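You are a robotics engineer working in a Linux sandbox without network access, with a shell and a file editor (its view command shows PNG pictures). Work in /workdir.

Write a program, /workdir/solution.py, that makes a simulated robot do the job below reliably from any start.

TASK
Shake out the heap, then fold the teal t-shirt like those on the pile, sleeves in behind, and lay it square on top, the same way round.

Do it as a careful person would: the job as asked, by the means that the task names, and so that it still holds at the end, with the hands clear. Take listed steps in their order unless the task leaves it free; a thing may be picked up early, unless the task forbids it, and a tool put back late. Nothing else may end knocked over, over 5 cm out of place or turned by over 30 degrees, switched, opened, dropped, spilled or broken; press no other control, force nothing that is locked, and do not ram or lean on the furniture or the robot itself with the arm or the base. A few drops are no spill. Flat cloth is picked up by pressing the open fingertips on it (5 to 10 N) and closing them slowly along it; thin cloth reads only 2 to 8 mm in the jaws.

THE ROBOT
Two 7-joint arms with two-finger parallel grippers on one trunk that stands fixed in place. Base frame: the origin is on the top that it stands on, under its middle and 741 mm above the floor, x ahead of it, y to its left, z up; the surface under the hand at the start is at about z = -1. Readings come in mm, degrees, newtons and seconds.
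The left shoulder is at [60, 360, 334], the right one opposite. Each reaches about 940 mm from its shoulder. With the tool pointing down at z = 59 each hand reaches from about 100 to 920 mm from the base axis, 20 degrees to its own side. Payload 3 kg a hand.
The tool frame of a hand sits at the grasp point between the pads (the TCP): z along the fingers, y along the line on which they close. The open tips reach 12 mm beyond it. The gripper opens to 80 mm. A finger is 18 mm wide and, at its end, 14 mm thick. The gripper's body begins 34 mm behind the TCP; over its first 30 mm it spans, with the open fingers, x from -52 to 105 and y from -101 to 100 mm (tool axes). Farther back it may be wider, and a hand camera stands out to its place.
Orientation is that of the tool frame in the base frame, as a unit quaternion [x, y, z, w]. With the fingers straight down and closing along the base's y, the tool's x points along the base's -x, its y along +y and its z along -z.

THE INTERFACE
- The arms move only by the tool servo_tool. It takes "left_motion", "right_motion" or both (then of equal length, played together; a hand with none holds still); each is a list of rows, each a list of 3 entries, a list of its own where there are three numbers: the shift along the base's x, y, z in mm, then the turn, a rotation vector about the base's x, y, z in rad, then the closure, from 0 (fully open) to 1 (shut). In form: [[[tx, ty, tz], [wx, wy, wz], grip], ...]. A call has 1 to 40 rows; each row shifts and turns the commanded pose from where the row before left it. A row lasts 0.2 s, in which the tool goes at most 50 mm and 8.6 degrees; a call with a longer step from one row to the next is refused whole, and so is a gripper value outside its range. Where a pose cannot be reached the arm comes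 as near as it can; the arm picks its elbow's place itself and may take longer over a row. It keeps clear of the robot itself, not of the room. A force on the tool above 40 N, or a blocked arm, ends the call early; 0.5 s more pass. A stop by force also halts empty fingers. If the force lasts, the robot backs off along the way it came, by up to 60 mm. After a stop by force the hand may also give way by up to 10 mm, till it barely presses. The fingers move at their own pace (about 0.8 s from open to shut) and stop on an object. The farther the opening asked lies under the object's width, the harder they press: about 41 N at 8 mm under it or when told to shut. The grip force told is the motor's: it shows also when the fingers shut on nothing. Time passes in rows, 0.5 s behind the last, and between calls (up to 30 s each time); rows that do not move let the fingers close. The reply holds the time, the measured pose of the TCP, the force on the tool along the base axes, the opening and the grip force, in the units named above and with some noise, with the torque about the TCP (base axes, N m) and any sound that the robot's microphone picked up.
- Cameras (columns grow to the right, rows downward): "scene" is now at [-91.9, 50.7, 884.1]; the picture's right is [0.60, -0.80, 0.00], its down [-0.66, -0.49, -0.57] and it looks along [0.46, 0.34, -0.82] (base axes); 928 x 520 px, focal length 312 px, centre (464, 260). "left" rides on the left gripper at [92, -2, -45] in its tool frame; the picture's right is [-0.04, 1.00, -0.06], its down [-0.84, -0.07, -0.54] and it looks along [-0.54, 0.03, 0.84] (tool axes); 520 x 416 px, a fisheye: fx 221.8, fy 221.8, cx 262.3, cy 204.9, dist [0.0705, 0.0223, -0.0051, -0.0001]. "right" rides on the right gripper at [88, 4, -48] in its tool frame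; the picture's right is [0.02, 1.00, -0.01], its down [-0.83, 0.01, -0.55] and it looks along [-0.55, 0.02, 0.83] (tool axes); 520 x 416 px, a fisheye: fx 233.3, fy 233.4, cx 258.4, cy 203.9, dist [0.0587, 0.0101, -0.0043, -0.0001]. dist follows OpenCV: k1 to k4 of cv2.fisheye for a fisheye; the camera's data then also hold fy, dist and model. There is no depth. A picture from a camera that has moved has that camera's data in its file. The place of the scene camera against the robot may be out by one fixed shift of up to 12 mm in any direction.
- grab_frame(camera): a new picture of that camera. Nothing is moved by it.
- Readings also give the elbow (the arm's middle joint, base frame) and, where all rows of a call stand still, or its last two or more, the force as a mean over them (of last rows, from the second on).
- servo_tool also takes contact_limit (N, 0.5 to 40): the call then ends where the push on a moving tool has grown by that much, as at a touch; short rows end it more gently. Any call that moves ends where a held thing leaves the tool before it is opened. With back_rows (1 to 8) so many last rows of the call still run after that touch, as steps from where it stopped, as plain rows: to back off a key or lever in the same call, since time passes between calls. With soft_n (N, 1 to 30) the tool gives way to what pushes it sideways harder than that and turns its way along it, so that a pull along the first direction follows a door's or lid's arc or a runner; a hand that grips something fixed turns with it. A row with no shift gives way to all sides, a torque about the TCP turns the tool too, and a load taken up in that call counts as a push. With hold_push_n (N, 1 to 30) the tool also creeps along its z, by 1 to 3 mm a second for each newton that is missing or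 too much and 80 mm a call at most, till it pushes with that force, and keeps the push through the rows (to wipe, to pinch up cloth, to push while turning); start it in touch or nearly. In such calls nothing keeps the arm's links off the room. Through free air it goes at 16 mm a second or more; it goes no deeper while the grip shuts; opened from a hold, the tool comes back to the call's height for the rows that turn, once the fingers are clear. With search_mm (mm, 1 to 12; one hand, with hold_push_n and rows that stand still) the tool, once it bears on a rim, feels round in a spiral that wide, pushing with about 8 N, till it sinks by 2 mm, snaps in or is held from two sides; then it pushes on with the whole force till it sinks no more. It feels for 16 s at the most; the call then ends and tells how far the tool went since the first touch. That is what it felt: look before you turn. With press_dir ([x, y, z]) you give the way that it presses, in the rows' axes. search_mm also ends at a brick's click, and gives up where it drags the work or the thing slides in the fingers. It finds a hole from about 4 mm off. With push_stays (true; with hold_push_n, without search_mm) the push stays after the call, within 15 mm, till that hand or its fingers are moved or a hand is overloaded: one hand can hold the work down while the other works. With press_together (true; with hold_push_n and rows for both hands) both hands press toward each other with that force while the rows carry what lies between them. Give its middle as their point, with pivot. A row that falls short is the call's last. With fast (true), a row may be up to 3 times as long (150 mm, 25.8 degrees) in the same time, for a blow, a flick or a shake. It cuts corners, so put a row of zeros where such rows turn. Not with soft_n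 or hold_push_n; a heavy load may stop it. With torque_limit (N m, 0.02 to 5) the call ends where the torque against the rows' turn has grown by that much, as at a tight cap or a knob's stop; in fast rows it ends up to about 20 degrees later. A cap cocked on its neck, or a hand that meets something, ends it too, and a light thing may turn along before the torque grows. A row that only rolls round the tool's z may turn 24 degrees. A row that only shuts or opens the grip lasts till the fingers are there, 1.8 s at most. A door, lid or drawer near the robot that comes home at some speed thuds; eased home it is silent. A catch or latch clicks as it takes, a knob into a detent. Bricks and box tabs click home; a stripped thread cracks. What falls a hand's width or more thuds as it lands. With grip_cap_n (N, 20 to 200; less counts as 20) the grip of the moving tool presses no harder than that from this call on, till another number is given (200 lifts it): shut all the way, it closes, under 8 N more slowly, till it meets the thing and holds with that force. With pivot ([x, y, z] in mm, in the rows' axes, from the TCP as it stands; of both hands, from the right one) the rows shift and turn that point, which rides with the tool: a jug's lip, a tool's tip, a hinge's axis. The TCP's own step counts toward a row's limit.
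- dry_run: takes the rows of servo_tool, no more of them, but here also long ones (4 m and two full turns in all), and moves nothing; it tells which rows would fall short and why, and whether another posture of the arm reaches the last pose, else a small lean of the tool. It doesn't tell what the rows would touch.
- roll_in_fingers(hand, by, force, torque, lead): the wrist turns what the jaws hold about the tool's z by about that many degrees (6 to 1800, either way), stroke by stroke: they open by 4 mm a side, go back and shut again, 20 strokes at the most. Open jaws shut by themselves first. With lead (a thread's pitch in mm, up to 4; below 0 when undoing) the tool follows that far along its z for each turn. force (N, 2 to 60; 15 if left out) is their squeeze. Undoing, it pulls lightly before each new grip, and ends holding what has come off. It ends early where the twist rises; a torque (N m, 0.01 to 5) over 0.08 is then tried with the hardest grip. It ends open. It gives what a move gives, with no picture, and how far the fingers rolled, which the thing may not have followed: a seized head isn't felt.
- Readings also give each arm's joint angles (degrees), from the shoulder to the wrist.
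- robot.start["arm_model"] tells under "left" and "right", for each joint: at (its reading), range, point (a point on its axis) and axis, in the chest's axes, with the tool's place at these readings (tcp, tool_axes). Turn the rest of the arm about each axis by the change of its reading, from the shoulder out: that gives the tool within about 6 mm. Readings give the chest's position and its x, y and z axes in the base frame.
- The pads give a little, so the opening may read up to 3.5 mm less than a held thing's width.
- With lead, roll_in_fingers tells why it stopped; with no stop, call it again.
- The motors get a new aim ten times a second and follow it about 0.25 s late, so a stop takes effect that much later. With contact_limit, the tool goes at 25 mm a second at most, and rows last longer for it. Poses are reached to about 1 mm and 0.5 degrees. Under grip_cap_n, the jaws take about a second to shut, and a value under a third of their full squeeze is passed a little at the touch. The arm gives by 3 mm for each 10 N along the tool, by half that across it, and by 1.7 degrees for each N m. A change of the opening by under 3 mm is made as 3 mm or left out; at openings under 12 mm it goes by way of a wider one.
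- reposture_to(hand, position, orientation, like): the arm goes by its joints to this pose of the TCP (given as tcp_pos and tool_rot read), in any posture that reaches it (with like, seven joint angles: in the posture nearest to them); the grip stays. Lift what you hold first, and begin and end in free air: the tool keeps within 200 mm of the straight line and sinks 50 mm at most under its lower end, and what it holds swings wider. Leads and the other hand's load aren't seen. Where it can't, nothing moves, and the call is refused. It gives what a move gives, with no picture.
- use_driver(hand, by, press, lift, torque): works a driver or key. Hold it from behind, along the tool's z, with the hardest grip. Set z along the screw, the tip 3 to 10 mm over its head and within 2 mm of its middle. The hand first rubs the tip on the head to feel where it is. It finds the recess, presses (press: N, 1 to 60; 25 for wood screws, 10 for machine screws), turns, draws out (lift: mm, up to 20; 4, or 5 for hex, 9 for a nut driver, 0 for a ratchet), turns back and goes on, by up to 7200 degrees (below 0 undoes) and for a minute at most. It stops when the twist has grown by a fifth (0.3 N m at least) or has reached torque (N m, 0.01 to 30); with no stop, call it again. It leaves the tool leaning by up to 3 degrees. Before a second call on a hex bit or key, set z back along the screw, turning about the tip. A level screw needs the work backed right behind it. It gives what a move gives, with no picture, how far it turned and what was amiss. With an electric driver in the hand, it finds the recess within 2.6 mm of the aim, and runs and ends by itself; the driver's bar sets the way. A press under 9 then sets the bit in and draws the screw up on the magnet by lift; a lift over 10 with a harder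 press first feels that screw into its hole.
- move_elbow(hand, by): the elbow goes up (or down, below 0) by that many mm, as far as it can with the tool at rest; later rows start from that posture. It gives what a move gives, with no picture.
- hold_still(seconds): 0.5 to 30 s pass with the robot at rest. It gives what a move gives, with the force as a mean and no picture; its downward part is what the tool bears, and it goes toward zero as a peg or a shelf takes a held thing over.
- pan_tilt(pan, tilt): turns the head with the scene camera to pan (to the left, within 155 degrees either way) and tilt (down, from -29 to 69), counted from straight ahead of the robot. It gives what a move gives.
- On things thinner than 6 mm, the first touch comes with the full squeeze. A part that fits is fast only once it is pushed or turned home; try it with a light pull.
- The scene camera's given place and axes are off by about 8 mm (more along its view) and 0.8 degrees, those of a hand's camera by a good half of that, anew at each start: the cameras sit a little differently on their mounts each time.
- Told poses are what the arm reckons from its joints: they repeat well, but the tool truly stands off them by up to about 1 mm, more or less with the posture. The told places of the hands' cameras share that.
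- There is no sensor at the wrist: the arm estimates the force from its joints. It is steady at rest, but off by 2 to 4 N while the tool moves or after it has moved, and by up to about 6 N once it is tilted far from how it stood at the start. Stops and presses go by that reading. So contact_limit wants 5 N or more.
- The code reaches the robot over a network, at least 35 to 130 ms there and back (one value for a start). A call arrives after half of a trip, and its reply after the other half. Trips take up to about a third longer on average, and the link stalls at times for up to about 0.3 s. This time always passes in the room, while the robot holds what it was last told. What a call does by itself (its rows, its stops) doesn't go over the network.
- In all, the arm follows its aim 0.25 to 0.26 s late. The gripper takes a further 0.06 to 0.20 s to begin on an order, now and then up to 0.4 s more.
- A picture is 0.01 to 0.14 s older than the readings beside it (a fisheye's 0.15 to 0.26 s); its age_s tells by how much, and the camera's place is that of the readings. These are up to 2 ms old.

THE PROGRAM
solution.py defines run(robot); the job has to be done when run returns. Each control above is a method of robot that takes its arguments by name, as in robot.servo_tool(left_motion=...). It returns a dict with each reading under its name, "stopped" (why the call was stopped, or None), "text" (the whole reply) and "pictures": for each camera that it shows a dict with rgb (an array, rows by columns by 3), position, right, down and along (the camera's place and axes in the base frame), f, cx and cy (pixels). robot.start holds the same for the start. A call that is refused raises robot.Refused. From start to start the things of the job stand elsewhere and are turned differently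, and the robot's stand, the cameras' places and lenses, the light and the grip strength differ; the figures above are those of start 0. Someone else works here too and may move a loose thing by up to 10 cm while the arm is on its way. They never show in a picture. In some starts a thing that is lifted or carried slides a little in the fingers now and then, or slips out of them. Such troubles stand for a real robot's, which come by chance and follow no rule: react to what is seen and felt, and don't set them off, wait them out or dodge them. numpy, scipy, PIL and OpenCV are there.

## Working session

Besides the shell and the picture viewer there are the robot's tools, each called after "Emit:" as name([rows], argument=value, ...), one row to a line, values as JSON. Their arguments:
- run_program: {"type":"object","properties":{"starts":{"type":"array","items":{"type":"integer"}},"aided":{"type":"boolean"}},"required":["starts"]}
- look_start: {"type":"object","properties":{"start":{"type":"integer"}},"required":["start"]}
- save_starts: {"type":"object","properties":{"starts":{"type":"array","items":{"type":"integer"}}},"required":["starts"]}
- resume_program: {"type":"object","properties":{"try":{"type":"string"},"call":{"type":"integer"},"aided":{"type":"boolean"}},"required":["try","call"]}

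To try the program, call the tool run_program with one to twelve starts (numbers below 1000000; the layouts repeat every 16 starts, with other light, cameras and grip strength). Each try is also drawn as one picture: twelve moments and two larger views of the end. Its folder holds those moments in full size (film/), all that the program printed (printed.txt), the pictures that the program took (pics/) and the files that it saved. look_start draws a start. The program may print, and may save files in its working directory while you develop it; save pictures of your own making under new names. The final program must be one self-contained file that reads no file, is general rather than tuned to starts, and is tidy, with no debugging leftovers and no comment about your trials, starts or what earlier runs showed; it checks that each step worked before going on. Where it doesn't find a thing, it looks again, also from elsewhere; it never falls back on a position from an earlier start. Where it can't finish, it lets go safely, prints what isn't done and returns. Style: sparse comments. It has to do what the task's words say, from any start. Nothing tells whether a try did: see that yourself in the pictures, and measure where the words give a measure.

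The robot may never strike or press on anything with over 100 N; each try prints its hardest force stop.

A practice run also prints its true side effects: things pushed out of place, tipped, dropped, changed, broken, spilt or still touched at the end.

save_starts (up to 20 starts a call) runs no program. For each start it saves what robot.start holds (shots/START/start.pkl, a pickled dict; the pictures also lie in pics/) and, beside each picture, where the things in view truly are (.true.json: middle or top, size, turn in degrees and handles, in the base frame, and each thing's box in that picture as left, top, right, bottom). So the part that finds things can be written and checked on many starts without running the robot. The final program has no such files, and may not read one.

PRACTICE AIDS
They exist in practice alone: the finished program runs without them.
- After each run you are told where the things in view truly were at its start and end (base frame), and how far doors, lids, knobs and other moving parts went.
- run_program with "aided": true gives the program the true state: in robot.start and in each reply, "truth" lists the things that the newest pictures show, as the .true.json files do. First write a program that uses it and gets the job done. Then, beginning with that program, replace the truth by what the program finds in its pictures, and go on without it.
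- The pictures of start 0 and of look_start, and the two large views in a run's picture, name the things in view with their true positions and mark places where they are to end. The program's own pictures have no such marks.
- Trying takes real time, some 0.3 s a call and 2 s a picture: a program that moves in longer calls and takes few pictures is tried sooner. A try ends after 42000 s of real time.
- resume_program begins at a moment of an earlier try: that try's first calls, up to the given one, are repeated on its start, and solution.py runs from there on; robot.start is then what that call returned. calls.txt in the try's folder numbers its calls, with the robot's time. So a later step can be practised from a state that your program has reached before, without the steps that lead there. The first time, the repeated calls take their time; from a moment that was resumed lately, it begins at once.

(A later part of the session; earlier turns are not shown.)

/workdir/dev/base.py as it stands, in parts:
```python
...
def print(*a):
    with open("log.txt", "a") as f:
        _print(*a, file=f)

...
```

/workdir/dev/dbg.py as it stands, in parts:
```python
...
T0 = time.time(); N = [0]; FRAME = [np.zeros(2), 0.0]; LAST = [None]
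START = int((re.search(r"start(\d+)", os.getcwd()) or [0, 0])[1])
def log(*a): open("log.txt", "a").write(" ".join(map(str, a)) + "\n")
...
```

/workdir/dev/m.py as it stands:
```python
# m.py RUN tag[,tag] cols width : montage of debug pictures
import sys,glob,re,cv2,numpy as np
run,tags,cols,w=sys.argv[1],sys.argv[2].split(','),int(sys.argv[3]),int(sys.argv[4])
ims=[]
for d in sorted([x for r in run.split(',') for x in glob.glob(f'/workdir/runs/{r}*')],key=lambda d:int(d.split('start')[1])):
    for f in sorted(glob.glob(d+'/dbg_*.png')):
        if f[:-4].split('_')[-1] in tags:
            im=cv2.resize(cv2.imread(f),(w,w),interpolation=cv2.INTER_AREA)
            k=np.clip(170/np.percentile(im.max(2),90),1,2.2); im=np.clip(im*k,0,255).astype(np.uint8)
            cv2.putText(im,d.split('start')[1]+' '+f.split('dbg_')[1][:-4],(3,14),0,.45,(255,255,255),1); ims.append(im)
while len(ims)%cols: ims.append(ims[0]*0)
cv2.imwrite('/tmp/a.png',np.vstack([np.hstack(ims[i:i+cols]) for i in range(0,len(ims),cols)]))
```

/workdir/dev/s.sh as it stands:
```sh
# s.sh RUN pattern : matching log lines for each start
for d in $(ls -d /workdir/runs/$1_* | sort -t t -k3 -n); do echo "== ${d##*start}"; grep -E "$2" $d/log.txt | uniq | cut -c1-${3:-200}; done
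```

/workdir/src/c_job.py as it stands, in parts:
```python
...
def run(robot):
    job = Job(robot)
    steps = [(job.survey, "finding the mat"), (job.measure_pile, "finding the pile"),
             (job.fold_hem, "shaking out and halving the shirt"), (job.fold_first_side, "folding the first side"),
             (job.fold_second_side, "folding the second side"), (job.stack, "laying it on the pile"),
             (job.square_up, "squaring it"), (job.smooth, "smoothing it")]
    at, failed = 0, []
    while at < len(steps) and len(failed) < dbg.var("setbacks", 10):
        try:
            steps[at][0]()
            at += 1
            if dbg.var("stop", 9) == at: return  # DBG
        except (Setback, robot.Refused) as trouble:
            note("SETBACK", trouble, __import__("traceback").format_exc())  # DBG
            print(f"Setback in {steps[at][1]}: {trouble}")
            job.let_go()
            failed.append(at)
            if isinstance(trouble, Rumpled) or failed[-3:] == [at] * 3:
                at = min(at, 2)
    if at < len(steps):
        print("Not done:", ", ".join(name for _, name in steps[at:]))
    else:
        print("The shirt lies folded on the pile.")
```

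Emit:
run_program(starts=[56,57,58,59,60,61,62,63,64,65,66,67], aided=true)

```text
start 56: the program ran to its end; ended at 277 s after 121 calls; force stops 0; side effects: none; picture: runs/060_start56/film.png
truly, at the start (base frame, mm): teal t-shirt middle [411.0, 272.0, 23.0], its own corners (two of the hem, then the upper outer ends) [[337.0, 302.0, -7.0], [406.0, 279.0, -7.0], [413.0, 162.0, -7.0], [393.0, 365.0, -7.0]], the middle of its top edge [477.0, 216.0, -3.0], 21% lying open; centre cap middle [364.0, 552.0, 10.0], turned 81.0 degrees; hour hand middle [312.0, 545.0, 9.0], turned 171.0 degrees; dial nut middle [373.0, 611.0, 9.0], turned 81.0 degrees; clock movement middle [448.0, 615.0, 23.0], turned -99.0 degrees; quarter marker middle [264.0, 537.0, 7.0], turned 81.0 degrees; clock parts board middle [349.0, 584.0, 0.0], turned -99.0 degrees; hour marker middle [258.0, 497.0, 7.0], turned 81.0 degrees; hour marker middle [271.0, 576.0, 7.0], turned 81.0 degrees; hour marker middle [277.0, 616.0, 7.0], turned 81.0 degrees; rubber washer middle [382.0, 670.0, 8.0], turned 81.0 degrees; quarter marker middle [223.0, 543.0, 7.0], turned 81.0 degrees; hour marker middle [217.0, 504.0, 7.0], turned 81.0 degrees; minute hand middle [330.0, 657.0, 9.0], turned 171.0 degrees; hour marker middle [229.0, 583.0, 7.0], turned 81.0 degrees; quarter marker middle [283.0, 656.0, 7.0], turned 81.0 degrees
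truly, at the end (base frame, mm): teal t-shirt middle [51.0, 639.0, 31.0], its own corners (two of the hem, then the upper outer ends) [[137.0, 698.0, 32.0], [121.0, 562.0, 36.0], [60.0, 673.0, 20.0], [56.0, 640.0, 28.0]], the middle of its top edge [162.0, 621.0, 27.0], 28% lying open; yellow towel middle [285.0, -401.0, 16.0], its own corners [[194.0, -349.0, 13.0], [239.0, -458.0, -8.0], [385.0, -401.0, -8.0], [235.0, -327.0, -8.0]], 19% lying open; hour marker middle [258.0, 497.0, 7.0], turned 81.0 degrees; centre cap middle [364.0, 552.0, 10.0], turned 81.0 degrees; hour hand middle [312.0, 545.0, 9.0], turned 171.0 degrees; quarter marker middle [264.0, 537.0, 7.0], turned 81.0 degrees; hour marker middle [217.0, 504.0, 7.0], turned 81.0 degrees; hour marker middle [271.0, 576.0, 7.0], turned 81.0 degrees; quarter marker middle [223.0, 543.0, 7.0], turned 81.0 degrees; dial nut middle [373.0, 611.0, 9.0], turned 81.0 degrees; clock parts board middle [349.0, 584.0, 0.0], turned -99.0 degrees; hour marker middle [229.0, 583.0, 7.0], turned 81.0 degrees; hour marker middle [277.0, 616.0, 7.0], turned 81.0 degrees; clock movement middle [448.0, 615.0, 23.0], turned -99.0 degrees; hour marker middle [235.0, 623.0, 7.0], turned 81.0 degrees; quarter marker middle [283.0, 656.0, 7.0], turned 81.0 degrees
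The shirt lies folded on the pile.

start 57: the program ran to its end; ended at 265 s after 117 calls; force stops 0; side effects: none; picture: runs/060_start57/film.png
truly, at the start (base frame, mm): teal t-shirt middle [447.0, 232.0, 32.0], its own corners (two of the hem, then the upper outer ends) [[370.0, 250.0, 1.0], [441.0, 237.0, 1.0], [465.0, 123.0, 1.0], [417.0, 321.0, 1.0]], the middle of its top edge [520.0, 186.0, 5.0], 20% lying open; centre cap middle [383.0, 494.0, 19.0], turned 82.0 degrees; hour hand middle [331.0, 487.0, 17.0], turned 172.0 degrees; dial nut middle [392.0, 553.0, 17.0], turned 82.0 degrees; hour marker middle [289.0, 518.0, 16.0], turned 82.0 degrees; quarter marker middle [284.0, 478.0, 16.0], turned 82.0 degrees; hour marker middle [295.0, 557.0, 16.0], turned 82.0 degrees; clock parts board middle [368.0, 526.0, 9.0], turned -98.0 degrees; quarter marker middle [301.0, 597.0, 16.0], turned 82.0 degrees; hour marker middle [278.0, 439.0, 16.0], turned 82.0 degrees; hour marker middle [248.0, 524.0, 16.0], turned 82.0 degrees; minute hand middle [348.0, 599.0, 17.0], turned 172.0 degrees; quarter marker middle [242.0, 484.0, 16.0], turned 82.0 degrees; hour marker middle [254.0, 563.0, 16.0], turned 82.0 degrees; rubber washer middle [401.0, 613.0, 16.0], turned 82.0 degrees; clock movement middle [466.0, 557.0, 32.0], turned -98.0 degrees
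truly, at the end (base frame, mm): teal t-shirt middle [67.0, 577.0, 42.0], its own corners (two of the hem, then the upper outer ends) [[159.0, 596.0, 34.0], [143.0, 525.0, 45.0], [114.0, 632.0, 30.0], [65.0, 537.0, 36.0]], the middle of its top edge [175.0, 546.0, 42.0], 26% lying open; centre cap middle [383.0, 494.0, 19.0], turned 82.0 degrees; hour marker middle [278.0, 439.0, 16.0], turned 82.0 degrees; hour hand middle [331.0, 487.0, 17.0], turned 172.0 degrees; quarter marker middle [284.0, 478.0, 16.0], turned 82.0 degrees; hour marker middle [289.0, 518.0, 16.0], turned 82.0 degrees; hour marker middle [236.0, 445.0, 16.0], turned 82.0 degrees; quarter marker middle [242.0, 484.0, 16.0], turned 82.0 degrees; yellow towel middle [313.0, -460.0, 24.0], its own corners [[222.0, -408.0, 22.0], [268.0, -517.0, 1.0], [413.0, -458.0, 1.0], [262.0, -386.0, 1.0]], 19% lying open; dial nut middle [392.0, 553.0, 17.0], turned 82.0 degrees; clock parts board middle [368.0, 526.0, 9.0], turned -98.0 degrees; hour marker middle [248.0, 524.0, 16.0], turned 82.0 degrees; hour marker middle [295.0, 557.0, 16.0], turned 82.0 degrees; hour marker middle [254.0, 563.0, 16.0], turned 82.0 degrees; clock movement middle [466.0, 557.0, 32.0], turned -98.0 degrees; quarter marker middle [301.0, 597.0, 16.0], turned 82.0 degrees
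The shirt lies folded on the pile.

start 58: the program ran to its end; ended at 277 s after 126 calls; force stops 0; side effects: none; picture: runs/060_start58/film.png
truly, at the start (base frame, mm): teal t-shirt middle [332.0, 378.0, 22.0], its own corners (two of the hem, then the upper outer ends) [[256.0, 353.0, -9.0], [324.0, 380.0, -9.0], [405.0, 295.0, -9.0], [259.0, 438.0, -9.0]], the middle of its top edge [418.0, 377.0, -5.0], 21% lying open; centre cap middle [214.0, 629.0, 9.0], turned 98.0 degrees; clock movement middle [275.0, 713.0, 22.0], turned -82.0 degrees; dial nut middle [205.0, 688.0, 7.0], turned 98.0 degrees; hour hand middle [167.0, 607.0, 7.0], turned -172.0 degrees; clock parts board middle [190.0, 655.0, -1.0], turned -82.0 degrees; hour marker middle [130.0, 545.0, 6.0], turned 98.0 degrees; rubber washer middle [197.0, 747.0, 6.0], turned 98.0 degrees; quarter marker middle [124.0, 585.0, 6.0], turned 98.0 degrees; clock leaflet middle [411.0, 929.0, 123.0], turned -82.0 degrees; minute hand middle [150.0, 719.0, 7.0], turned -172.0 degrees
truly, at the end (base frame, mm): teal t-shirt middle [-101.0, 655.0, 36.0], its own corners (two of the hem, then the upper outer ends) [[-18.0, 724.0, 38.0], [6.0, 619.0, 38.0], [-105.0, 705.0, 24.0], [-92.0, 617.0, 31.0]], the middle of its top edge [4.0, 669.0, 34.0], 27% lying open; yellow towel middle [424.0, -304.0, 15.0], its own corners [[322.0, -279.0, 14.0], [397.0, -373.0, -9.0], [520.0, -274.0, -9.0], [354.0, -248.0, -9.0]], 19% lying open; centre cap middle [214.0, 629.0, 9.0], turned 98.0 degrees; hour marker middle [130.0, 545.0, 6.0], turned 98.0 degrees; hour hand middle [167.0, 607.0, 7.0], turned -172.0 degrees; quarter marker middle [124.0, 585.0, 6.0], turned 98.0 degrees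; hour marker middle [88.0, 539.0, 6.0], turned 98.0 degrees; dial nut middle [205.0, 688.0, 7.0], turned 98.0 degrees; clock movement middle [275.0, 713.0, 22.0], turned -82.0 degrees; clock parts board middle [190.0, 655.0, -1.0], turned -82.0 degrees; hour marker middle [118.0, 624.0, 6.0], turned 98.0 degrees; quarter marker middle [82.0, 578.0, 6.0], turned 98.0 degrees
The shirt lies folded on the pile.

start 59: the program ran to its end; ended at 288 s after 124 calls; force stops 0; side effects: none; picture: runs/060_start59/film.png
truly, at the start (base frame, mm): teal t-shirt middle [338.0, 477.0, 23.0], its own corners (two of the hem, then the upper outer ends) [[262.0, 454.0, -7.0], [330.0, 479.0, -7.0], [409.0, 393.0, -8.0], [267.0, 539.0, -8.0]], the middle of its top edge [424.0, 475.0, -4.0], 20% lying open; centre cap middle [184.0, 664.0, 10.0], turned 103.0 degrees; clock movement middle [238.0, 754.0, 23.0], turned -77.0 degrees; hour hand middle [139.0, 639.0, 8.0], turned -167.0 degrees; dial nut middle [170.0, 722.0, 9.0], turned 103.0 degrees; hour marker middle [107.0, 574.0, 7.0], turned 103.0 degrees; quarter marker middle [98.0, 613.0, 7.0], turned 103.0 degrees; clock parts board middle [158.0, 689.0, 0.0], turned -77.0 degrees; hour marker middle [89.0, 651.0, 7.0], turned 103.0 degrees; rubber washer middle [156.0, 781.0, 7.0], turned 103.0 degrees; hour marker middle [79.0, 690.0, 7.0], turned 103.0 degrees; minute hand middle [113.0, 748.0, 8.0], turned -167.0 degrees; yellow towel middle [474.0, -248.0, 15.0], its own corners [[369.0, -233.0, 13.0], [453.0, -318.0, -8.0], [566.0, -209.0, -8.0], [399.0, -198.0, -8.0]], 19% lying open
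truly, at the end (base frame, mm): teal t-shirt middle [-135.0, 650.0, 32.0], its own corners (two of the hem, then the upper outer ends) [[-59.0, 715.0, 29.0], [-43.0, 602.0, 34.0], [-116.0, 717.0, 22.0], [-136.0, 659.0, 28.0]], the middle of its top edge [-21.0, 670.0, 31.0], 28% lying open; yellow towel middle [474.0, -247.0, 16.0], its own corners [[370.0, -231.0, 16.0], [453.0, -317.0, -8.0], [566.0, -209.0, -8.0], [399.0, -195.0, -8.0]], 19% lying open; hour marker middle [107.0, 574.0, 7.0], turned 103.0 degrees; centre cap middle [184.0, 664.0, 10.0], turned 103.0 degrees; hour hand middle [139.0, 639.0, 8.0], turned -167.0 degrees; quarter marker middle [98.0, 613.0, 7.0], turned 103.0 degrees; hour marker middle [66.0, 564.0, 7.0], turned 103.0 degrees
The shirt lies folded on the pile.

start 60: the program ran to its end; ended at 264 s after 114 calls; force stops 0; side effects: none; picture: runs/060_start60/film.png
truly, at the start (base frame, mm): teal t-shirt middle [369.0, 353.0, 30.0], its own corners (two of the hem, then the upper outer ends) [[294.0, 326.0, 0.0], [361.0, 355.0, 0.0], [443.0, 272.0, -1.0], [295.0, 411.0, -1.0]], the middle of its top edge [455.0, 354.0, 3.0], 20% lying open; centre cap middle [293.0, 626.0, 17.0], turned 94.0 degrees; hour hand middle [244.0, 609.0, 15.0], turned -176.0 degrees; hour marker middle [202.0, 550.0, 14.0], turned 94.0 degrees; clock movement middle [361.0, 706.0, 30.0], turned -86.0 degrees; quarter marker middle [199.0, 590.0, 14.0], turned 94.0 degrees; dial nut middle [289.0, 686.0, 16.0], turned 94.0 degrees; clock parts board middle [271.0, 655.0, 7.0], turned -86.0 degrees; hour marker middle [160.0, 547.0, 14.0], turned 94.0 degrees; hour marker middle [197.0, 630.0, 14.0], turned 94.0 degrees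; quarter marker middle [158.0, 587.0, 14.0], turned 94.0 degrees
truly, at the end (base frame, mm): teal t-shirt middle [-39.0, 660.0, 38.0], its own corners (two of the hem, then the upper outer ends) [[42.0, 730.0, 37.0], [59.0, 615.0, 37.0], [-32.0, 732.0, 27.0], [-14.0, 628.0, 30.0]], the middle of its top edge [75.0, 673.0, 37.0], 27% lying open; yellow towel middle [430.0, -322.0, 19.0], its own corners [[328.0, -300.0, 7.0], [398.0, -386.0, -1.0], [527.0, -298.0, -1.0], [364.0, -259.0, -1.0]], 19% lying open; hour marker middle [202.0, 550.0, 14.0], turned 94.0 degrees; centre cap middle [293.0, 626.0, 17.0], turned 94.0 degrees; hour hand middle [244.0, 609.0, 15.0], turned -176.0 degrees; quarter marker middle [199.0, 590.0, 14.0], turned 94.0 degrees; hour marker middle [160.0, 547.0, 14.0], turned 94.0 degrees; quarter marker middle [158.0, 587.0, 14.0], turned 94.0 degrees; hour marker middle [197.0, 630.0, 14.0], turned 94.0 degrees; clock parts board middle [271.0, 655.0, 7.0], turned -86.0 degrees; dial nut middle [289.0, 686.0, 16.0], turned 94.0 degrees; hour marker middle [155.0, 627.0, 14.0], turned 94.0 degrees; clock movement middle [361.0, 706.0, 30.0], turned -86.0 degrees; hour marker middle [194.0, 669.0, 14.0], turned 94.0 degrees; hour marker middle [152.0, 667.0, 14.0], turned 94.0 degrees
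The shirt lies folded on the pile.

start 61: the program ran to its end; ended at 254 s after 116 calls; force stops 0; side effects: none; picture: runs/060_start61/film.png
truly, at the start (base frame, mm): teal t-shirt middle [387.0, 326.0, 28.0], its own corners (two of the hem, then the upper outer ends) [[309.0, 343.0, -2.0], [381.0, 332.0, -2.0], [407.0, 218.0, -3.0], [355.0, 415.0, -3.0]], the middle of its top edge [461.0, 282.0, 1.0], 21% lying open; centre cap middle [366.0, 610.0, 15.0], turned 83.0 degrees; hour hand middle [314.0, 601.0, 13.0], turned 173.0 degrees; dial nut middle [373.0, 669.0, 14.0], turned 83.0 degrees; hour marker middle [262.0, 551.0, 12.0], turned 83.0 degrees; quarter marker middle [267.0, 591.0, 12.0], turned 83.0 degrees; hour marker middle [272.0, 631.0, 12.0], turned 83.0 degrees; clock parts board middle [349.0, 642.0, 5.0], turned -97.0 degrees; clock movement middle [447.0, 676.0, 28.0], turned -97.0 degrees; hour marker middle [276.0, 670.0, 12.0], turned 83.0 degrees; hour marker middle [221.0, 556.0, 12.0], turned 83.0 degrees; quarter marker middle [225.0, 596.0, 12.0], turned 83.0 degrees; hour marker middle [230.0, 636.0, 12.0], turned 83.0 degrees; rubber washer middle [380.0, 729.0, 12.0], turned 83.0 degrees; minute hand middle [327.0, 714.0, 13.0], turned 173.0 degrees; quarter marker middle [281.0, 710.0, 12.0], turned 83.0 degrees
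truly, at the end (base frame, mm): teal t-shirt middle [40.0, 639.0, 35.0], its own corners (two of the hem, then the upper outer ends) [[138.0, 672.0, 30.0], [105.0, 593.0, 40.0], [90.0, 693.0, 25.0], [36.0, 608.0, 31.0]], the middle of its top edge [154.0, 618.0, 33.0], 28% lying open; yellow towel middle [325.0, -346.0, 21.0], its own corners [[232.0, -297.0, 18.0], [282.0, -404.0, -3.0], [425.0, -341.0, -3.0], [272.0, -273.0, -3.0]], 19% lying open; hour marker middle [262.0, 551.0, 12.0], turned 83.0 degrees; centre cap middle [366.0, 610.0, 15.0], turned 83.0 degrees; hour marker middle [221.0, 556.0, 12.0], turned 83.0 degrees; quarter marker middle [267.0, 591.0, 12.0], turned 83.0 degrees; hour hand middle [314.0, 601.0, 13.0], turned 173.0 degrees; quarter marker middle [225.0, 596.0, 12.0], turned 83.0 degrees; hour marker middle [272.0, 631.0, 12.0], turned 83.0 degrees; clock parts board middle [349.0, 642.0, 5.0], turned -97.0 degrees; hour marker middle [230.0, 636.0, 12.0], turned 83.0 degrees; dial nut middle [373.0, 669.0, 14.0], turned 83.0 degrees; hour marker middle [276.0, 670.0, 12.0], turned 83.0 degrees; clock movement middle [447.0, 676.0, 28.0], turned -97.0 degrees; hour marker middle [234.0, 675.0, 12.0], turned 83.0 degrees; quarter marker middle [281.0, 710.0, 12.0], turned 83.0 degrees
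The shirt lies folded on the pile.

start 62: the program ran to its end; ended at 263 s after 115 calls; force stops 0; side effects: none; picture: runs/060_start62/film.png
truly, at the start (base frame, mm): teal t-shirt middle [290.0, 431.0, 22.0], its own corners (two of the hem, then the upper outer ends) [[212.0, 418.0, -8.0], [283.0, 434.0, -8.0], [351.0, 339.0, -9.0], [227.0, 501.0, -9.0]], the middle of its top edge [376.0, 419.0, -5.0], 20% lying open; centre cap middle [237.0, 627.0, 9.0], turned 98.0 degrees; hour hand middle [189.0, 606.0, 7.0], turned -172.0 degrees; hour marker middle [151.0, 544.0, 6.0], turned 98.0 degrees; quarter marker middle [146.0, 584.0, 6.0], turned 98.0 degrees; clock movement middle [299.0, 711.0, 22.0], turned -82.0 degrees; dial nut middle [229.0, 686.0, 8.0], turned 98.0 degrees; clock parts board middle [213.0, 654.0, -1.0], turned -82.0 degrees; hour marker middle [109.0, 539.0, 6.0], turned 98.0 degrees; hour marker middle [140.0, 624.0, 6.0], turned 98.0 degrees; quarter marker middle [104.0, 578.0, 6.0], turned 98.0 degrees; hour marker middle [135.0, 663.0, 6.0], turned 98.0 degrees; hour marker middle [99.0, 618.0, 6.0], turned 98.0 degrees; rubber washer middle [221.0, 745.0, 6.0], turned 98.0 degrees; minute hand middle [174.0, 718.0, 7.0], turned -172.0 degrees; quarter marker middle [129.0, 703.0, 6.0], turned 98.0 degrees
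truly, at the end (base frame, mm): teal t-shirt middle [-71.0, 563.0, 34.0], its own corners (two of the hem, then the upper outer ends) [[5.0, 639.0, 32.0], [36.0, 528.0, 34.0], [-80.0, 604.0, 22.0], [-55.0, 530.0, 35.0]], the middle of its top edge [36.0, 583.0, 34.0], 26% lying open; yellow towel middle [434.0, -311.0, 11.0], its own corners [[330.0, -295.0, -1.0], [406.0, -377.0, -9.0], [529.0, -281.0, -9.0], [364.0, -252.0, -9.0]], 19% lying open; centre cap middle [237.0, 627.0, 9.0], turned 98.0 degrees; hour marker middle [151.0, 544.0, 6.0], turned 98.0 degrees; hour hand middle [189.0, 606.0, 7.0], turned -172.0 degrees; quarter marker middle [146.0, 584.0, 6.0], turned 98.0 degrees; hour marker middle [109.0, 539.0, 6.0], turned 98.0 degrees; dial nut middle [229.0, 686.0, 8.0], turned 98.0 degrees; hour marker middle [140.0, 624.0, 6.0], turned 98.0 degrees; quarter marker middle [104.0, 578.0, 6.0], turned 98.0 degrees; clock parts board middle [213.0, 654.0, -1.0], turned -82.0 degrees; clock movement middle [299.0, 711.0, 22.0], turned -82.0 degrees; hour marker middle [99.0, 618.0, 6.0], turned 98.0 degrees
The shirt lies folded on the pile.

start 63: the program ran to its end; ended at 267 s after 118 calls; force stops 0; side effects: none; picture: runs/060_start63/film.png
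truly, at the start (base frame, mm): teal t-shirt middle [418.0, 235.0, 30.0], its own corners (two of the hem, then the upper outer ends) [[339.0, 243.0, -1.0], [412.0, 239.0, -1.0], [451.0, 129.0, -1.0], [376.0, 319.0, -1.0]], the middle of its top edge [497.0, 199.0, 3.0], 21% lying open; clock movement middle [446.0, 514.0, 30.0], turned -98.0 degrees; rubber washer middle [380.0, 569.0, 14.0], turned 82.0 degrees; dial nut middle [371.0, 509.0, 15.0], turned 82.0 degrees; minute hand middle [327.0, 554.0, 15.0], turned 172.0 degrees; centre cap middle [363.0, 450.0, 17.0], turned 82.0 degrees; clock leaflet middle [644.0, 692.0, 131.0], turned -99.0 degrees; quarter marker middle [280.0, 552.0, 14.0], turned 82.0 degrees; hour marker middle [286.0, 592.0, 14.0], turned 82.0 degrees; clock parts board middle [347.0, 482.0, 7.0], turned -98.0 degrees; hour hand middle [312.0, 442.0, 15.0], turned 172.0 degrees; hour marker middle [275.0, 512.0, 14.0], turned 82.0 degrees; hour marker middle [269.0, 473.0, 14.0], turned 82.0 degrees; quarter marker middle [239.0, 558.0, 14.0], turned 82.0 degrees; hour marker middle [244.0, 597.0, 14.0], turned 82.0 degrees; hour marker middle [233.0, 518.0, 14.0], turned 82.0 degrees
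truly, at the end (base frame, mm): teal t-shirt middle [53.0, 580.0, 40.0], its own corners (two of the hem, then the upper outer ends) [[143.0, 623.0, 41.0], [135.0, 521.0, 44.0], [79.0, 639.0, 27.0], [59.0, 546.0, 38.0]], the middle of its top edge [163.0, 566.0, 39.0], 26% lying open; centre cap middle [363.0, 450.0, 17.0], turned 82.0 degrees; hour hand middle [312.0, 442.0, 15.0], turned 172.0 degrees; quarter marker middle [264.0, 433.0, 14.0], turned 82.0 degrees; dial nut middle [371.0, 509.0, 15.0], turned 82.0 degrees; hour marker middle [269.0, 473.0, 14.0], turned 82.0 degrees; hour marker middle [258.0, 393.0, 14.0], turned 82.0 degrees; clock parts board middle [347.0, 482.0, 7.0], turned -98.0 degrees; hour marker middle [275.0, 512.0, 14.0], turned 82.0 degrees; quarter marker middle [222.0, 439.0, 14.0], turned 82.0 degrees; clock movement middle [446.0, 514.0, 30.0], turned -98.0 degrees; hour marker middle [228.0, 478.0, 14.0], turned 82.0 degrees; hour marker middle [217.0, 399.0, 14.0], turned 82.0 degrees; quarter marker middle [280.0, 552.0, 14.0], turned 82.0 degrees; minute hand middle [327.0, 554.0, 15.0], turned 172.0 degrees; rubber washer middle [380.0, 569.0, 14.0], turned 82.0 degrees
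The shirt lies folded on the pile.

start 64: the program ran to its end; ended at 267 s after 116 calls; force stops 0; side effects: none; picture: runs/060_start64/film.png
truly, at the start (base frame, mm): teal t-shirt middle [365.0, 460.0, 31.0], its own corners (two of the hem, then the upper outer ends) [[289.0, 437.0, 0.0], [357.0, 462.0, 0.0], [436.0, 376.0, 0.0], [294.0, 522.0, 0.0]], the middle of its top edge [451.0, 458.0, 4.0], 21% lying open; centre cap middle [239.0, 645.0, 18.0], turned 101.0 degrees; hour hand middle [192.0, 622.0, 16.0], turned -169.0 degrees; hour marker middle [158.0, 558.0, 15.0], turned 101.0 degrees; clock movement middle [296.0, 733.0, 31.0], turned -79.0 degrees; dial nut middle [227.0, 704.0, 16.0], turned 101.0 degrees; clock parts board middle [214.0, 671.0, 8.0], turned -79.0 degrees; rubber washer middle [216.0, 763.0, 15.0], turned 101.0 degrees; yellow towel middle [488.0, -278.0, 23.0], its own corners [[384.0, -259.0, 21.0], [464.0, -347.0, 0.0], [582.0, -244.0, 0.0], [415.0, -225.0, 0.0]], 19% lying open
truly, at the end (base frame, mm): teal t-shirt middle [-96.0, 632.0, 42.0], its own corners (two of the hem, then the upper outer ends) [[-39.0, 732.0, 43.0], [6.0, 614.0, 45.0], [-106.0, 697.0, 30.0], [-81.0, 596.0, 43.0]], the middle of its top edge [6.0, 682.0, 42.0], 26% lying open; yellow towel middle [488.0, -278.0, 23.0], its own corners [[384.0, -259.0, 21.0], [464.0, -347.0, 0.0], [582.0, -244.0, 0.0], [415.0, -225.0, 0.0]], 19% lying open; hour marker middle [158.0, 558.0, 15.0], turned 101.0 degrees; centre cap middle [239.0, 645.0, 18.0], turned 101.0 degrees; hour hand middle [192.0, 622.0, 16.0], turned -169.0 degrees; quarter marker middle [150.0, 598.0, 15.0], turned 101.0 degrees; hour marker middle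 [117.0, 550.0, 15.0], turned 101.0 degrees; quarter marker middle [109.0, 590.0, 15.0], turned 101.0 degrees; hour marker middle [143.0, 637.0, 15.0], turned 101.0 degrees; clock parts board middle [214.0, 671.0, 8.0], turned -79.0 degrees; dial nut middle [227.0, 704.0, 16.0], turned 101.0 degrees; clock movement middle [296.0, 733.0, 31.0], turned -79.0 degrees
The shirt lies folded on the pile.

start 65: the program ran to its end; ended at 278 s after 114 calls; force stops 0; side effects: none; picture: runs/060_start65/film.png
truly, at the start (base frame, mm): teal t-shirt middle [388.0, 414.0, 27.0], its own corners (two of the hem, then the upper outer ends) [[314.0, 386.0, -4.0], [380.0, 416.0, -4.0], [465.0, 336.0, -4.0], [312.0, 471.0, -4.0]], the middle of its top edge [474.0, 419.0, 0.0], 21% lying open; centre cap middle [272.0, 620.0, 14.0], turned 96.0 degrees; clock movement middle [336.0, 703.0, 26.0], turned -84.0 degrees; hour hand middle [224.0, 600.0, 12.0], turned -174.0 degrees; dial nut middle [265.0, 680.0, 12.0], turned 96.0 degrees; hour marker middle [184.0, 540.0, 10.0], turned 96.0 degrees; clock parts board middle [249.0, 648.0, 3.0], turned -84.0 degrees; quarter marker middle [180.0, 580.0, 10.0], turned 96.0 degrees; hour marker middle [176.0, 619.0, 10.0], turned 96.0 degrees; rubber washer middle [259.0, 739.0, 11.0], turned 96.0 degrees; hour marker middle [171.0, 659.0, 10.0], turned 96.0 degrees; hour marker middle [143.0, 535.0, 10.0], turned 96.0 degrees; quarter marker middle [138.0, 575.0, 10.0], turned 96.0 degrees; minute hand middle [211.0, 713.0, 12.0], turned -174.0 degrees; hour marker middle [134.0, 615.0, 10.0], turned 96.0 degrees; quarter marker middle [167.0, 699.0, 10.0], turned 96.0 degrees
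truly, at the end (base frame, mm): teal t-shirt middle [-35.0, 573.0, 35.0], its own corners (two of the hem, then the upper outer ends) [[39.0, 641.0, 31.0], [56.0, 539.0, 35.0], [-38.0, 626.0, 22.0], [-10.0, 560.0, 39.0]], the middle of its top edge [75.0, 599.0, 32.0], 27% lying open; yellow towel middle [448.0, -320.0, 20.0], its own corners [[347.0, -290.0, 19.0], [418.0, -387.0, -4.0], [544.0, -293.0, -4.0], [380.0, -259.0, -4.0]], 19% lying open; hour marker middle [184.0, 540.0, 10.0], turned 96.0 degrees; centre cap middle [272.0, 620.0, 14.0], turned 96.0 degrees; hour hand middle [224.0, 600.0, 12.0], turned -174.0 degrees; quarter marker middle [180.0, 580.0, 10.0], turned 96.0 degrees; hour marker middle [143.0, 535.0, 10.0], turned 96.0 degrees; quarter marker middle [138.0, 575.0, 10.0], turned 96.0 degrees; hour marker middle [176.0, 619.0, 10.0], turned 96.0 degrees; dial nut middle [265.0, 680.0, 12.0], turned 96.0 degrees; clock parts board middle [249.0, 648.0, 3.0], turned -84.0 degrees; clock movement middle [336.0, 703.0, 26.0], turned -84.0 degrees; hour marker middle [134.0, 615.0, 10.0], turned 96.0 degrees; hour marker middle [171.0, 659.0, 10.0], turned 96.0 degrees; hour marker middle [129.0, 655.0, 10.0], turned 96.0 degrees
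The shirt lies folded on the pile.

start 66: the program ran to its end; ended at 273 s after 118 calls; force stops 0; side effects: none; picture: runs/060_start66/film.png
truly, at the start (base frame, mm): teal t-shirt middle [291.0, 349.0, 30.0], its own corners (two of the hem, then the upper outer ends) [[216.0, 376.0, 0.0], [286.0, 356.0, 0.0], [298.0, 239.0, -1.0], [271.0, 442.0, -1.0]], the middle of its top edge [359.0, 296.0, 3.0], 21% lying open; centre cap middle [288.0, 632.0, 17.0], turned 90.0 degrees; clock movement middle [361.0, 707.0, 30.0], turned -90.0 degrees; hour hand middle [238.0, 618.0, 15.0], turned 180.0 degrees; dial nut middle [288.0, 692.0, 16.0], turned 90.0 degrees; hour marker middle [191.0, 562.0, 14.0], turned 90.0 degrees; quarter marker middle [191.0, 602.0, 14.0], turned 90.0 degrees; clock parts board middle [268.0, 662.0, 7.0], turned -90.0 degrees; hour marker middle [192.0, 642.0, 14.0], turned 90.0 degrees; rubber washer middle [288.0, 752.0, 14.0], turned 90.0 degrees; hour marker middle [149.0, 563.0, 14.0], turned 90.0 degrees; hour marker middle [192.0, 682.0, 14.0], turned 90.0 degrees; quarter marker middle [149.0, 603.0, 14.0], turned 90.0 degrees; minute hand middle [238.0, 731.0, 15.0], turned 180.0 degrees
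truly, at the end (base frame, mm): teal t-shirt middle [-26.0, 625.0, 41.0], its own corners (two of the hem, then the upper outer ends) [[67.0, 673.0, 36.0], [54.0, 561.0, 42.0], [-10.0, 659.0, 32.0], [-16.0, 589.0, 41.0]], the middle of its top edge [85.0, 622.0, 39.0], 28% lying open; yellow towel middle [354.0, -322.0, 23.0], its own corners [[257.0, -281.0, 22.0], [317.0, -385.0, -1.0], [453.0, -306.0, -1.0], [293.0, -255.0, -1.0]], 19% lying open; hour marker middle [191.0, 562.0, 14.0], turned 90.0 degrees; centre cap middle [288.0, 632.0, 17.0], turned 90.0 degrees; hour hand middle [238.0, 618.0, 15.0], turned 180.0 degrees; quarter marker middle [191.0, 602.0, 14.0], turned 90.0 degrees; hour marker middle [149.0, 563.0, 14.0], turned 90.0 degrees; quarter marker middle [149.0, 603.0, 14.0], turned 90.0 degrees; hour marker middle [192.0, 642.0, 14.0], turned 90.0 degrees; dial nut middle [288.0, 692.0, 16.0], turned 90.0 degrees; clock parts board middle [268.0, 662.0, 7.0], turned -90.0 degrees; clock movement middle [361.0, 707.0, 30.0], turned -90.0 degrees; hour marker middle [150.0, 643.0, 14.0], turned 90.0 degrees; hour marker middle [192.0, 682.0, 14.0], turned 90.0 degrees
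The shirt lies folded on the pile.

start 67: the program ran to its end; ended at 261 s after 117 calls; force stops 0; side effects: none; picture: runs/060_start67/film.png
truly, at the start (base frame, mm): teal t-shirt middle [516.0, 381.0, 27.0], its own corners (two of the hem, then the upper outer ends) [[438.0, 365.0, -3.0], [509.0, 384.0, -3.0], [579.0, 290.0, -4.0], [451.0, 449.0, -4.0]], the middle of its top edge [602.0, 370.0, 0.0], 21% lying open; hour marker middle [348.0, 582.0, 11.0], turned 92.0 degrees; hour marker middle [306.0, 581.0, 11.0], turned 92.0 degrees; quarter marker middle [347.0, 622.0, 11.0], turned 92.0 degrees; centre cap middle [442.0, 655.0, 14.0], turned 92.0 degrees; hour hand middle [392.0, 639.0, 12.0], turned -178.0 degrees; quarter marker middle [305.0, 621.0, 11.0], turned 92.0 degrees; hour marker middle [346.0, 662.0, 11.0], turned 92.0 degrees; hour marker middle [304.0, 661.0, 11.0], turned 92.0 degrees; clock parts board middle [421.0, 684.0, 4.0], turned -88.0 degrees; dial nut middle [440.0, 715.0, 13.0], turned 92.0 degrees; hour marker middle [344.0, 702.0, 11.0], turned 92.0 degrees; hour marker middle [302.0, 701.0, 11.0], turned 92.0 degrees; clock movement middle [513.0, 732.0, 27.0], turned -88.0 degrees
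truly, at the end (base frame, mm): teal t-shirt middle [119.0, 642.0, 41.0], its own corners (two of the hem, then the upper outer ends) [[208.0, 688.0, 39.0], [203.0, 593.0, 39.0], [146.0, 692.0, 27.0], [123.0, 612.0, 41.0]], the middle of its top edge [230.0, 637.0, 37.0], 27% lying open; yellow towel middle [449.0, -322.0, 20.0], its own corners [[353.0, -278.0, 17.0], [408.0, -383.0, -4.0], [548.0, -312.0, -4.0], [392.0, -252.0, -4.0]], 19% lying open; hour marker middle [348.0, 582.0, 11.0], turned 92.0 degrees; hour marker middle [306.0, 581.0, 11.0], turned 92.0 degrees; quarter marker middle [347.0, 622.0, 11.0], turned 92.0 degrees; quarter marker middle [305.0, 621.0, 11.0], turned 92.0 degrees; hour hand middle [392.0, 639.0, 12.0], turned -178.0 degrees; hour marker middle [346.0, 662.0, 11.0], turned 92.0 degrees; hour marker middle [304.0, 661.0, 11.0], turned 92.0 degrees; centre cap middle [442.0, 655.0, 14.0], turned 92.0 degrees; hour marker middle [344.0, 702.0, 11.0], turned 92.0 degrees; clock parts board middle [421.0, 684.0, 4.0], turned -88.0 degrees; hour marker middle [302.0, 701.0, 11.0], turned 92.0 degrees; dial nut middle [440.0, 715.0, 13.0], turned 92.0 degrees; folded teal t-shirt middle [128.0, 649.0, 21.0]; quarter marker middle [343.0, 742.0, 11.0], turned 92.0 degrees
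The shirt lies folded on the pile.
```

```bash
cd /workdir && cat > dev/r.py <<'E'
# r.py RUN : compact results
import sys,glob,re
for d in sorted([x for r in sys.argv[1].split(',') for x in glob.glob(f'/workdir/runs/{r}*')],key=lambda d:int(re.search(r'start(\d+)',d)[1])):
    L=open(d+'/log.txt').read().splitlines()
    var={l.split()[1]:''.join(l.split()[2:]) for l in L if l.startswith('VAR') and 'setbacks' not in l}
    print('==',d.split('start')[1],' '.join(f'{k}={v}' for k,v in var.items()))
    t='';s=''
    for l in L:
        if l.startswith('   truth'): t=l
        elif l.startswith('SETBACK') or l.startswith('BAD'): s+=' !!'+l.split('Traceback')[0][:90]
        elif l.startswith('check'): s+=' chk'+'/'.join(x.split('.')[0] for x in l.split()[1:])
        elif l.startswith('collar'): s+=' slv'+re.sub(r'\.\d| ','',l[l.rindex('['):])+('N' if 'None' in l else '')
        elif l.startswith('halved'): s+=' neck'+re.sub(r'\.\d| ','',l.split('neck')[-1].split(']')[0])+']'
        elif l.startswith('crease'): s+=' c1='+re.sub(r'\.\d| ','',l[7:])
        elif l.startswith('packet'): s+=' pk'+'x'.join(x.split('.')[0] for x in l.split()[-2:])
        elif l.startswith('print'):
            c=re.findall(r'\((-?\d+),(-?\d+),(-?\d+)\)',t)
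            s+='\n    '+re.sub(r'\.\d','',l)
            if len(c)==9: s+=' | '+''.join('(%s,%s)'%x[:2] for x in c[:4])+' top'+t.split('top')[1].split('own')[0]+'tip(%s,%s)'%c[6][:2]+' neck(%s,%s)'%c[8][:2]
    print('  ',s)
E
python3 dev/r.py 060; python3 dev/m.py 060 packet,top 8 245
```

```text
== 56 near=80 inside=48 up=4 jaws=70 shift=4
    chk76/0 slv[222,244] neck[229,7] c1=94[119,257] pk228x194
    print 11 -77 shown 650000305175781 over 38 top 61 | (-106,22)(-113,-85)(127,-123)(86,41) top 86 tip(1,31) neck(106,-75)
    print 12 -29 shown 930000305175781 over 29 top 46 | (-107,66)(-108,-70)(118,-93)(85,86) top 70 tip(4,40) neck(108,-24)
    print 11 -17 shown 97000015258789 over 22 top 30 | (-114,79)(-109,-66)(119,-82)(86,95) top 50 tip(5,40) neck(108,-8)
== 57 near=88 inside=54 up=4 jaws=76 shift=8
    chk82/0 slv[239,230] neck[219,1] c1=88[115,247] pk220x181
    print 8 -48 shown 92 over 28 top 46 | (-101,-91)(118,-100)(89,63)(-101,49) top 103 tip(23,64) neck(106,-36)
    print 8 -11 shown 97 over 22 top 46 | (-100,-72)(114,-79)(92,82)(-97,83) top 88 tip(27,68) neck(106,-3)
    print 5 -8 shown 99999984741211 over 17 top 24 | (-102,-73)(113,-78)(92,85)(-105,86) top 63 tip(28,69) neck(107,0)
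== 58 near=80 inside=48 up=14 jaws=70 shift=4
    chk82/0 slv[232,248] neck[214,3] c1=80[118,249] pk218x178
    print 5 -53 shown 92000015258789 over 27 top 37 | (-100,55)(-104,-102)(124,-92)(91,45) top 83 tip(0,46) neck(95,-52)
    print 6 -12 shown 97000015258789 over 18 top 38 | (-100,88)(-102,-77)(107,-84)(97,70) top 71 tip(0,48) neck(97,-11)
    print 5 -15 shown 98000015258789 over 15 top 27 | (-103,87)(-100,-83)(108,-87)(99,71) top 55 tip(1,47) neck(100,-10)
== 59 near=88 inside=48 up=14 jaws=70 shift=8
    chk100/0 slv[245,227] neck[224,-2] c1=101[125,244] pk221x187
    print 8 -76 shown 82 over 37 top 42 | (-91,57)(-97,-103)(132,-105)(91,52) top 78 tip(29,69) neck(109,-69)
    print 9 -16 shown 97 over 22 top 28 | (-95,89)(-105,-75)(114,-79)(99,77) top 74 tip(31,74) neck(109,-12)
    print 8 -2 shown 950000305175781 over 24 top 20 | (-100,109)(-104,-70)(114,-73)(100,92) top 55 tip(33,76) neck(110,4)
== 60 near=80 inside=48 up=4 jaws=70 shift=4
    chk91/0 slv[216,250] neck[217,4] c1=82[109,248] pk221x168
    print -0 -62 shown 899999694824219 over 38 top 34 | (-107,32)(-110,-107)(122,-92)(80,53) top 89 tip(3,73) neck(101,-55)
    print -5 -5 shown 98999984741211 over 37 top 29 | (-114,87)(-108,-83)(102,-71)(80,96) top 72 tip(3,77) neck(97,2)
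    print -6 -4 shown 99999984741211 over 27 top 14 | (-116,91)(-110,-86)(99,-75)(80,97) top 55 tip(3,77) neck(98,1)
== 61 near=88 inside=54 up=4 jaws=76 shift=8
    chk87/0 slv[248,226] neck[224,-10] c1=95[145,251] pk224x186
    print 4 -61 shown 909999694824219 over 34 top 41 | (-110,35)(-106,-116)(129,-97)(80,53) top 82 tip(24,59) neck(102,-55)
    print 1 -8 shown 95 over 33 top 35 | (-113,84)(-109,-90)(110,-74)(84,88) top 72 tip(25,62) neck(98,-3)
    print 1 -7 shown 95 over 24 top 24 | (-117,87)(-111,-90)(109,-76)(83,90) top 54 tip(26,62) neck(100,-2)
== 62 near=80 inside=48 up=14 jaws=70 shift=4
    chk96/0 slv[230,247] neck[214,10] c1=72[106,243] pk216x177
    print 2 -33 shown 89 over 26 top 34 | (-103,56)(-97,-101)(111,-82)(83,62) top 83 tip(-12,41) neck(94,-19)
    print 0 -4 shown 979999694824219 over 18 top 33 | (-106,79)(-96,-87)(103,-72)(78,86) top 70 tip(-13,41) neck(95,4)
    print 0 -4 shown 990000305175781 over 14 top 21 | (-110,83)(-100,-87)(101,-75)(84,85) top 52 tip(-13,42) neck(97,3)
== 63 near=88 inside=48 up=14 jaws=70 shift=8
    chk96/0 slv[235,245] neck[217,10] c1=89[114,246] pk217x179
    print 10 -53 shown 880000305175781 over 27 top 51 | (-108,42)(-107,-93)(122,-93)(76,59) top 101 tip(9,66) neck(98,-49)
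    print 8 -15 shown 989999694824219 over 25 top 41 | (-109,78)(-104,-79)(105,-83)(80,77) top 85 tip(10,68) neck(97,-12)
    print 7 2 shown 990000305175781 over 15 top 26 | (-114,88)(-107,-73)(101,-77)(83,93) top 60 tip(10,69) neck(100,3)
== 64 near=80 inside=48 up=4 jaws=70 shift=4
    chk85/0 slv[229,244] neck[217,1] c1=80[116,246] pk220x169
    print 5 -46 shown 940000305175781 over 27 top 37 | (-107,49)(-99,-110)(122,-86)(83,52) top 89 tip(5,63) neck(101,-38)
    print 2 5 shown 950000305175781 over 17 top 34 | (-112,84)(-111,-81)(102,-68)(92,78) top 76 tip(6,66) neck(99,5)
    print 0 4 shown 98 over 13 top 24 | (-113,89)(-111,-83)(100,-72)(84,89) top 60 tip(6,68) neck(100,5)
== 65 near=88 inside=54 up=4 jaws=76 shift=8
    chk98/0 slv[233,240] neck[220,-1] c1=101[126,249] pk221x191
    print 19 -58 shown 909999694824219 over 43 top 34 | (-94,51)(-97,-102)(136,-77)(86,63) top 91 tip(5,62) neck(108,-36)
    print 19 -9 shown 940000305175781 over 35 top 36 | (-100,86)(-97,-81)(119,-67)(84,93) top 70 tip(5,58) neck(105,4)
    print 16 -8 shown 979999694824219 over 27 top 20 | (-110,82)(-96,-84)(117,-71)(85,99) top 53 tip(5,58) neck(108,5)
== 66 near=80 inside=48 up=14 jaws=70 shift=4
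    chk100/0 slv[240,230] neck[218,4] c1=81[115,246] pk221x192
    print 8 -49 shown 87000015258789 over 34 top 37 | (-101,42)(-104,-105)(109,-110)(85,57) top 100 tip(3,28) neck(98,-38)
    print 4 -7 shown 97999984741211 over 18 top 35 | (-102,-89)(101,-91)(92,74)(-98,89) top 75 tip(5,28) neck(101,-3)
    print 3 -8 shown 99 over 17 top 22 | (-103,-91)(105,-89)(86,87)(-101,91) top 60 tip(7,28) neck(104,-4)
== 67 near=88 inside=48 up=14 jaws=70 shift=8
    chk85/0 slv[253,228] neck[217,0] c1=82[124,245] pk219x178
    print 16 -47 shown 96999984741211 over 35 top 40 | (-100,45)(-94,-90)(111,-104)(90,62) top 99 tip(21,50) neck(107,-29)
    print 12 -12 shown 970000305175781 over 20 top 35 | (-108,71)(-101,-73)(110,-86)(96,76) top 79 tip(20,50) neck(104,-1)
    print 11 -11 shown 97000015258789 over 17 top 24 | (-109,77)(-103,-73)(110,-86)(96,78) top 59 tip(19,49) neck(106,0)
```

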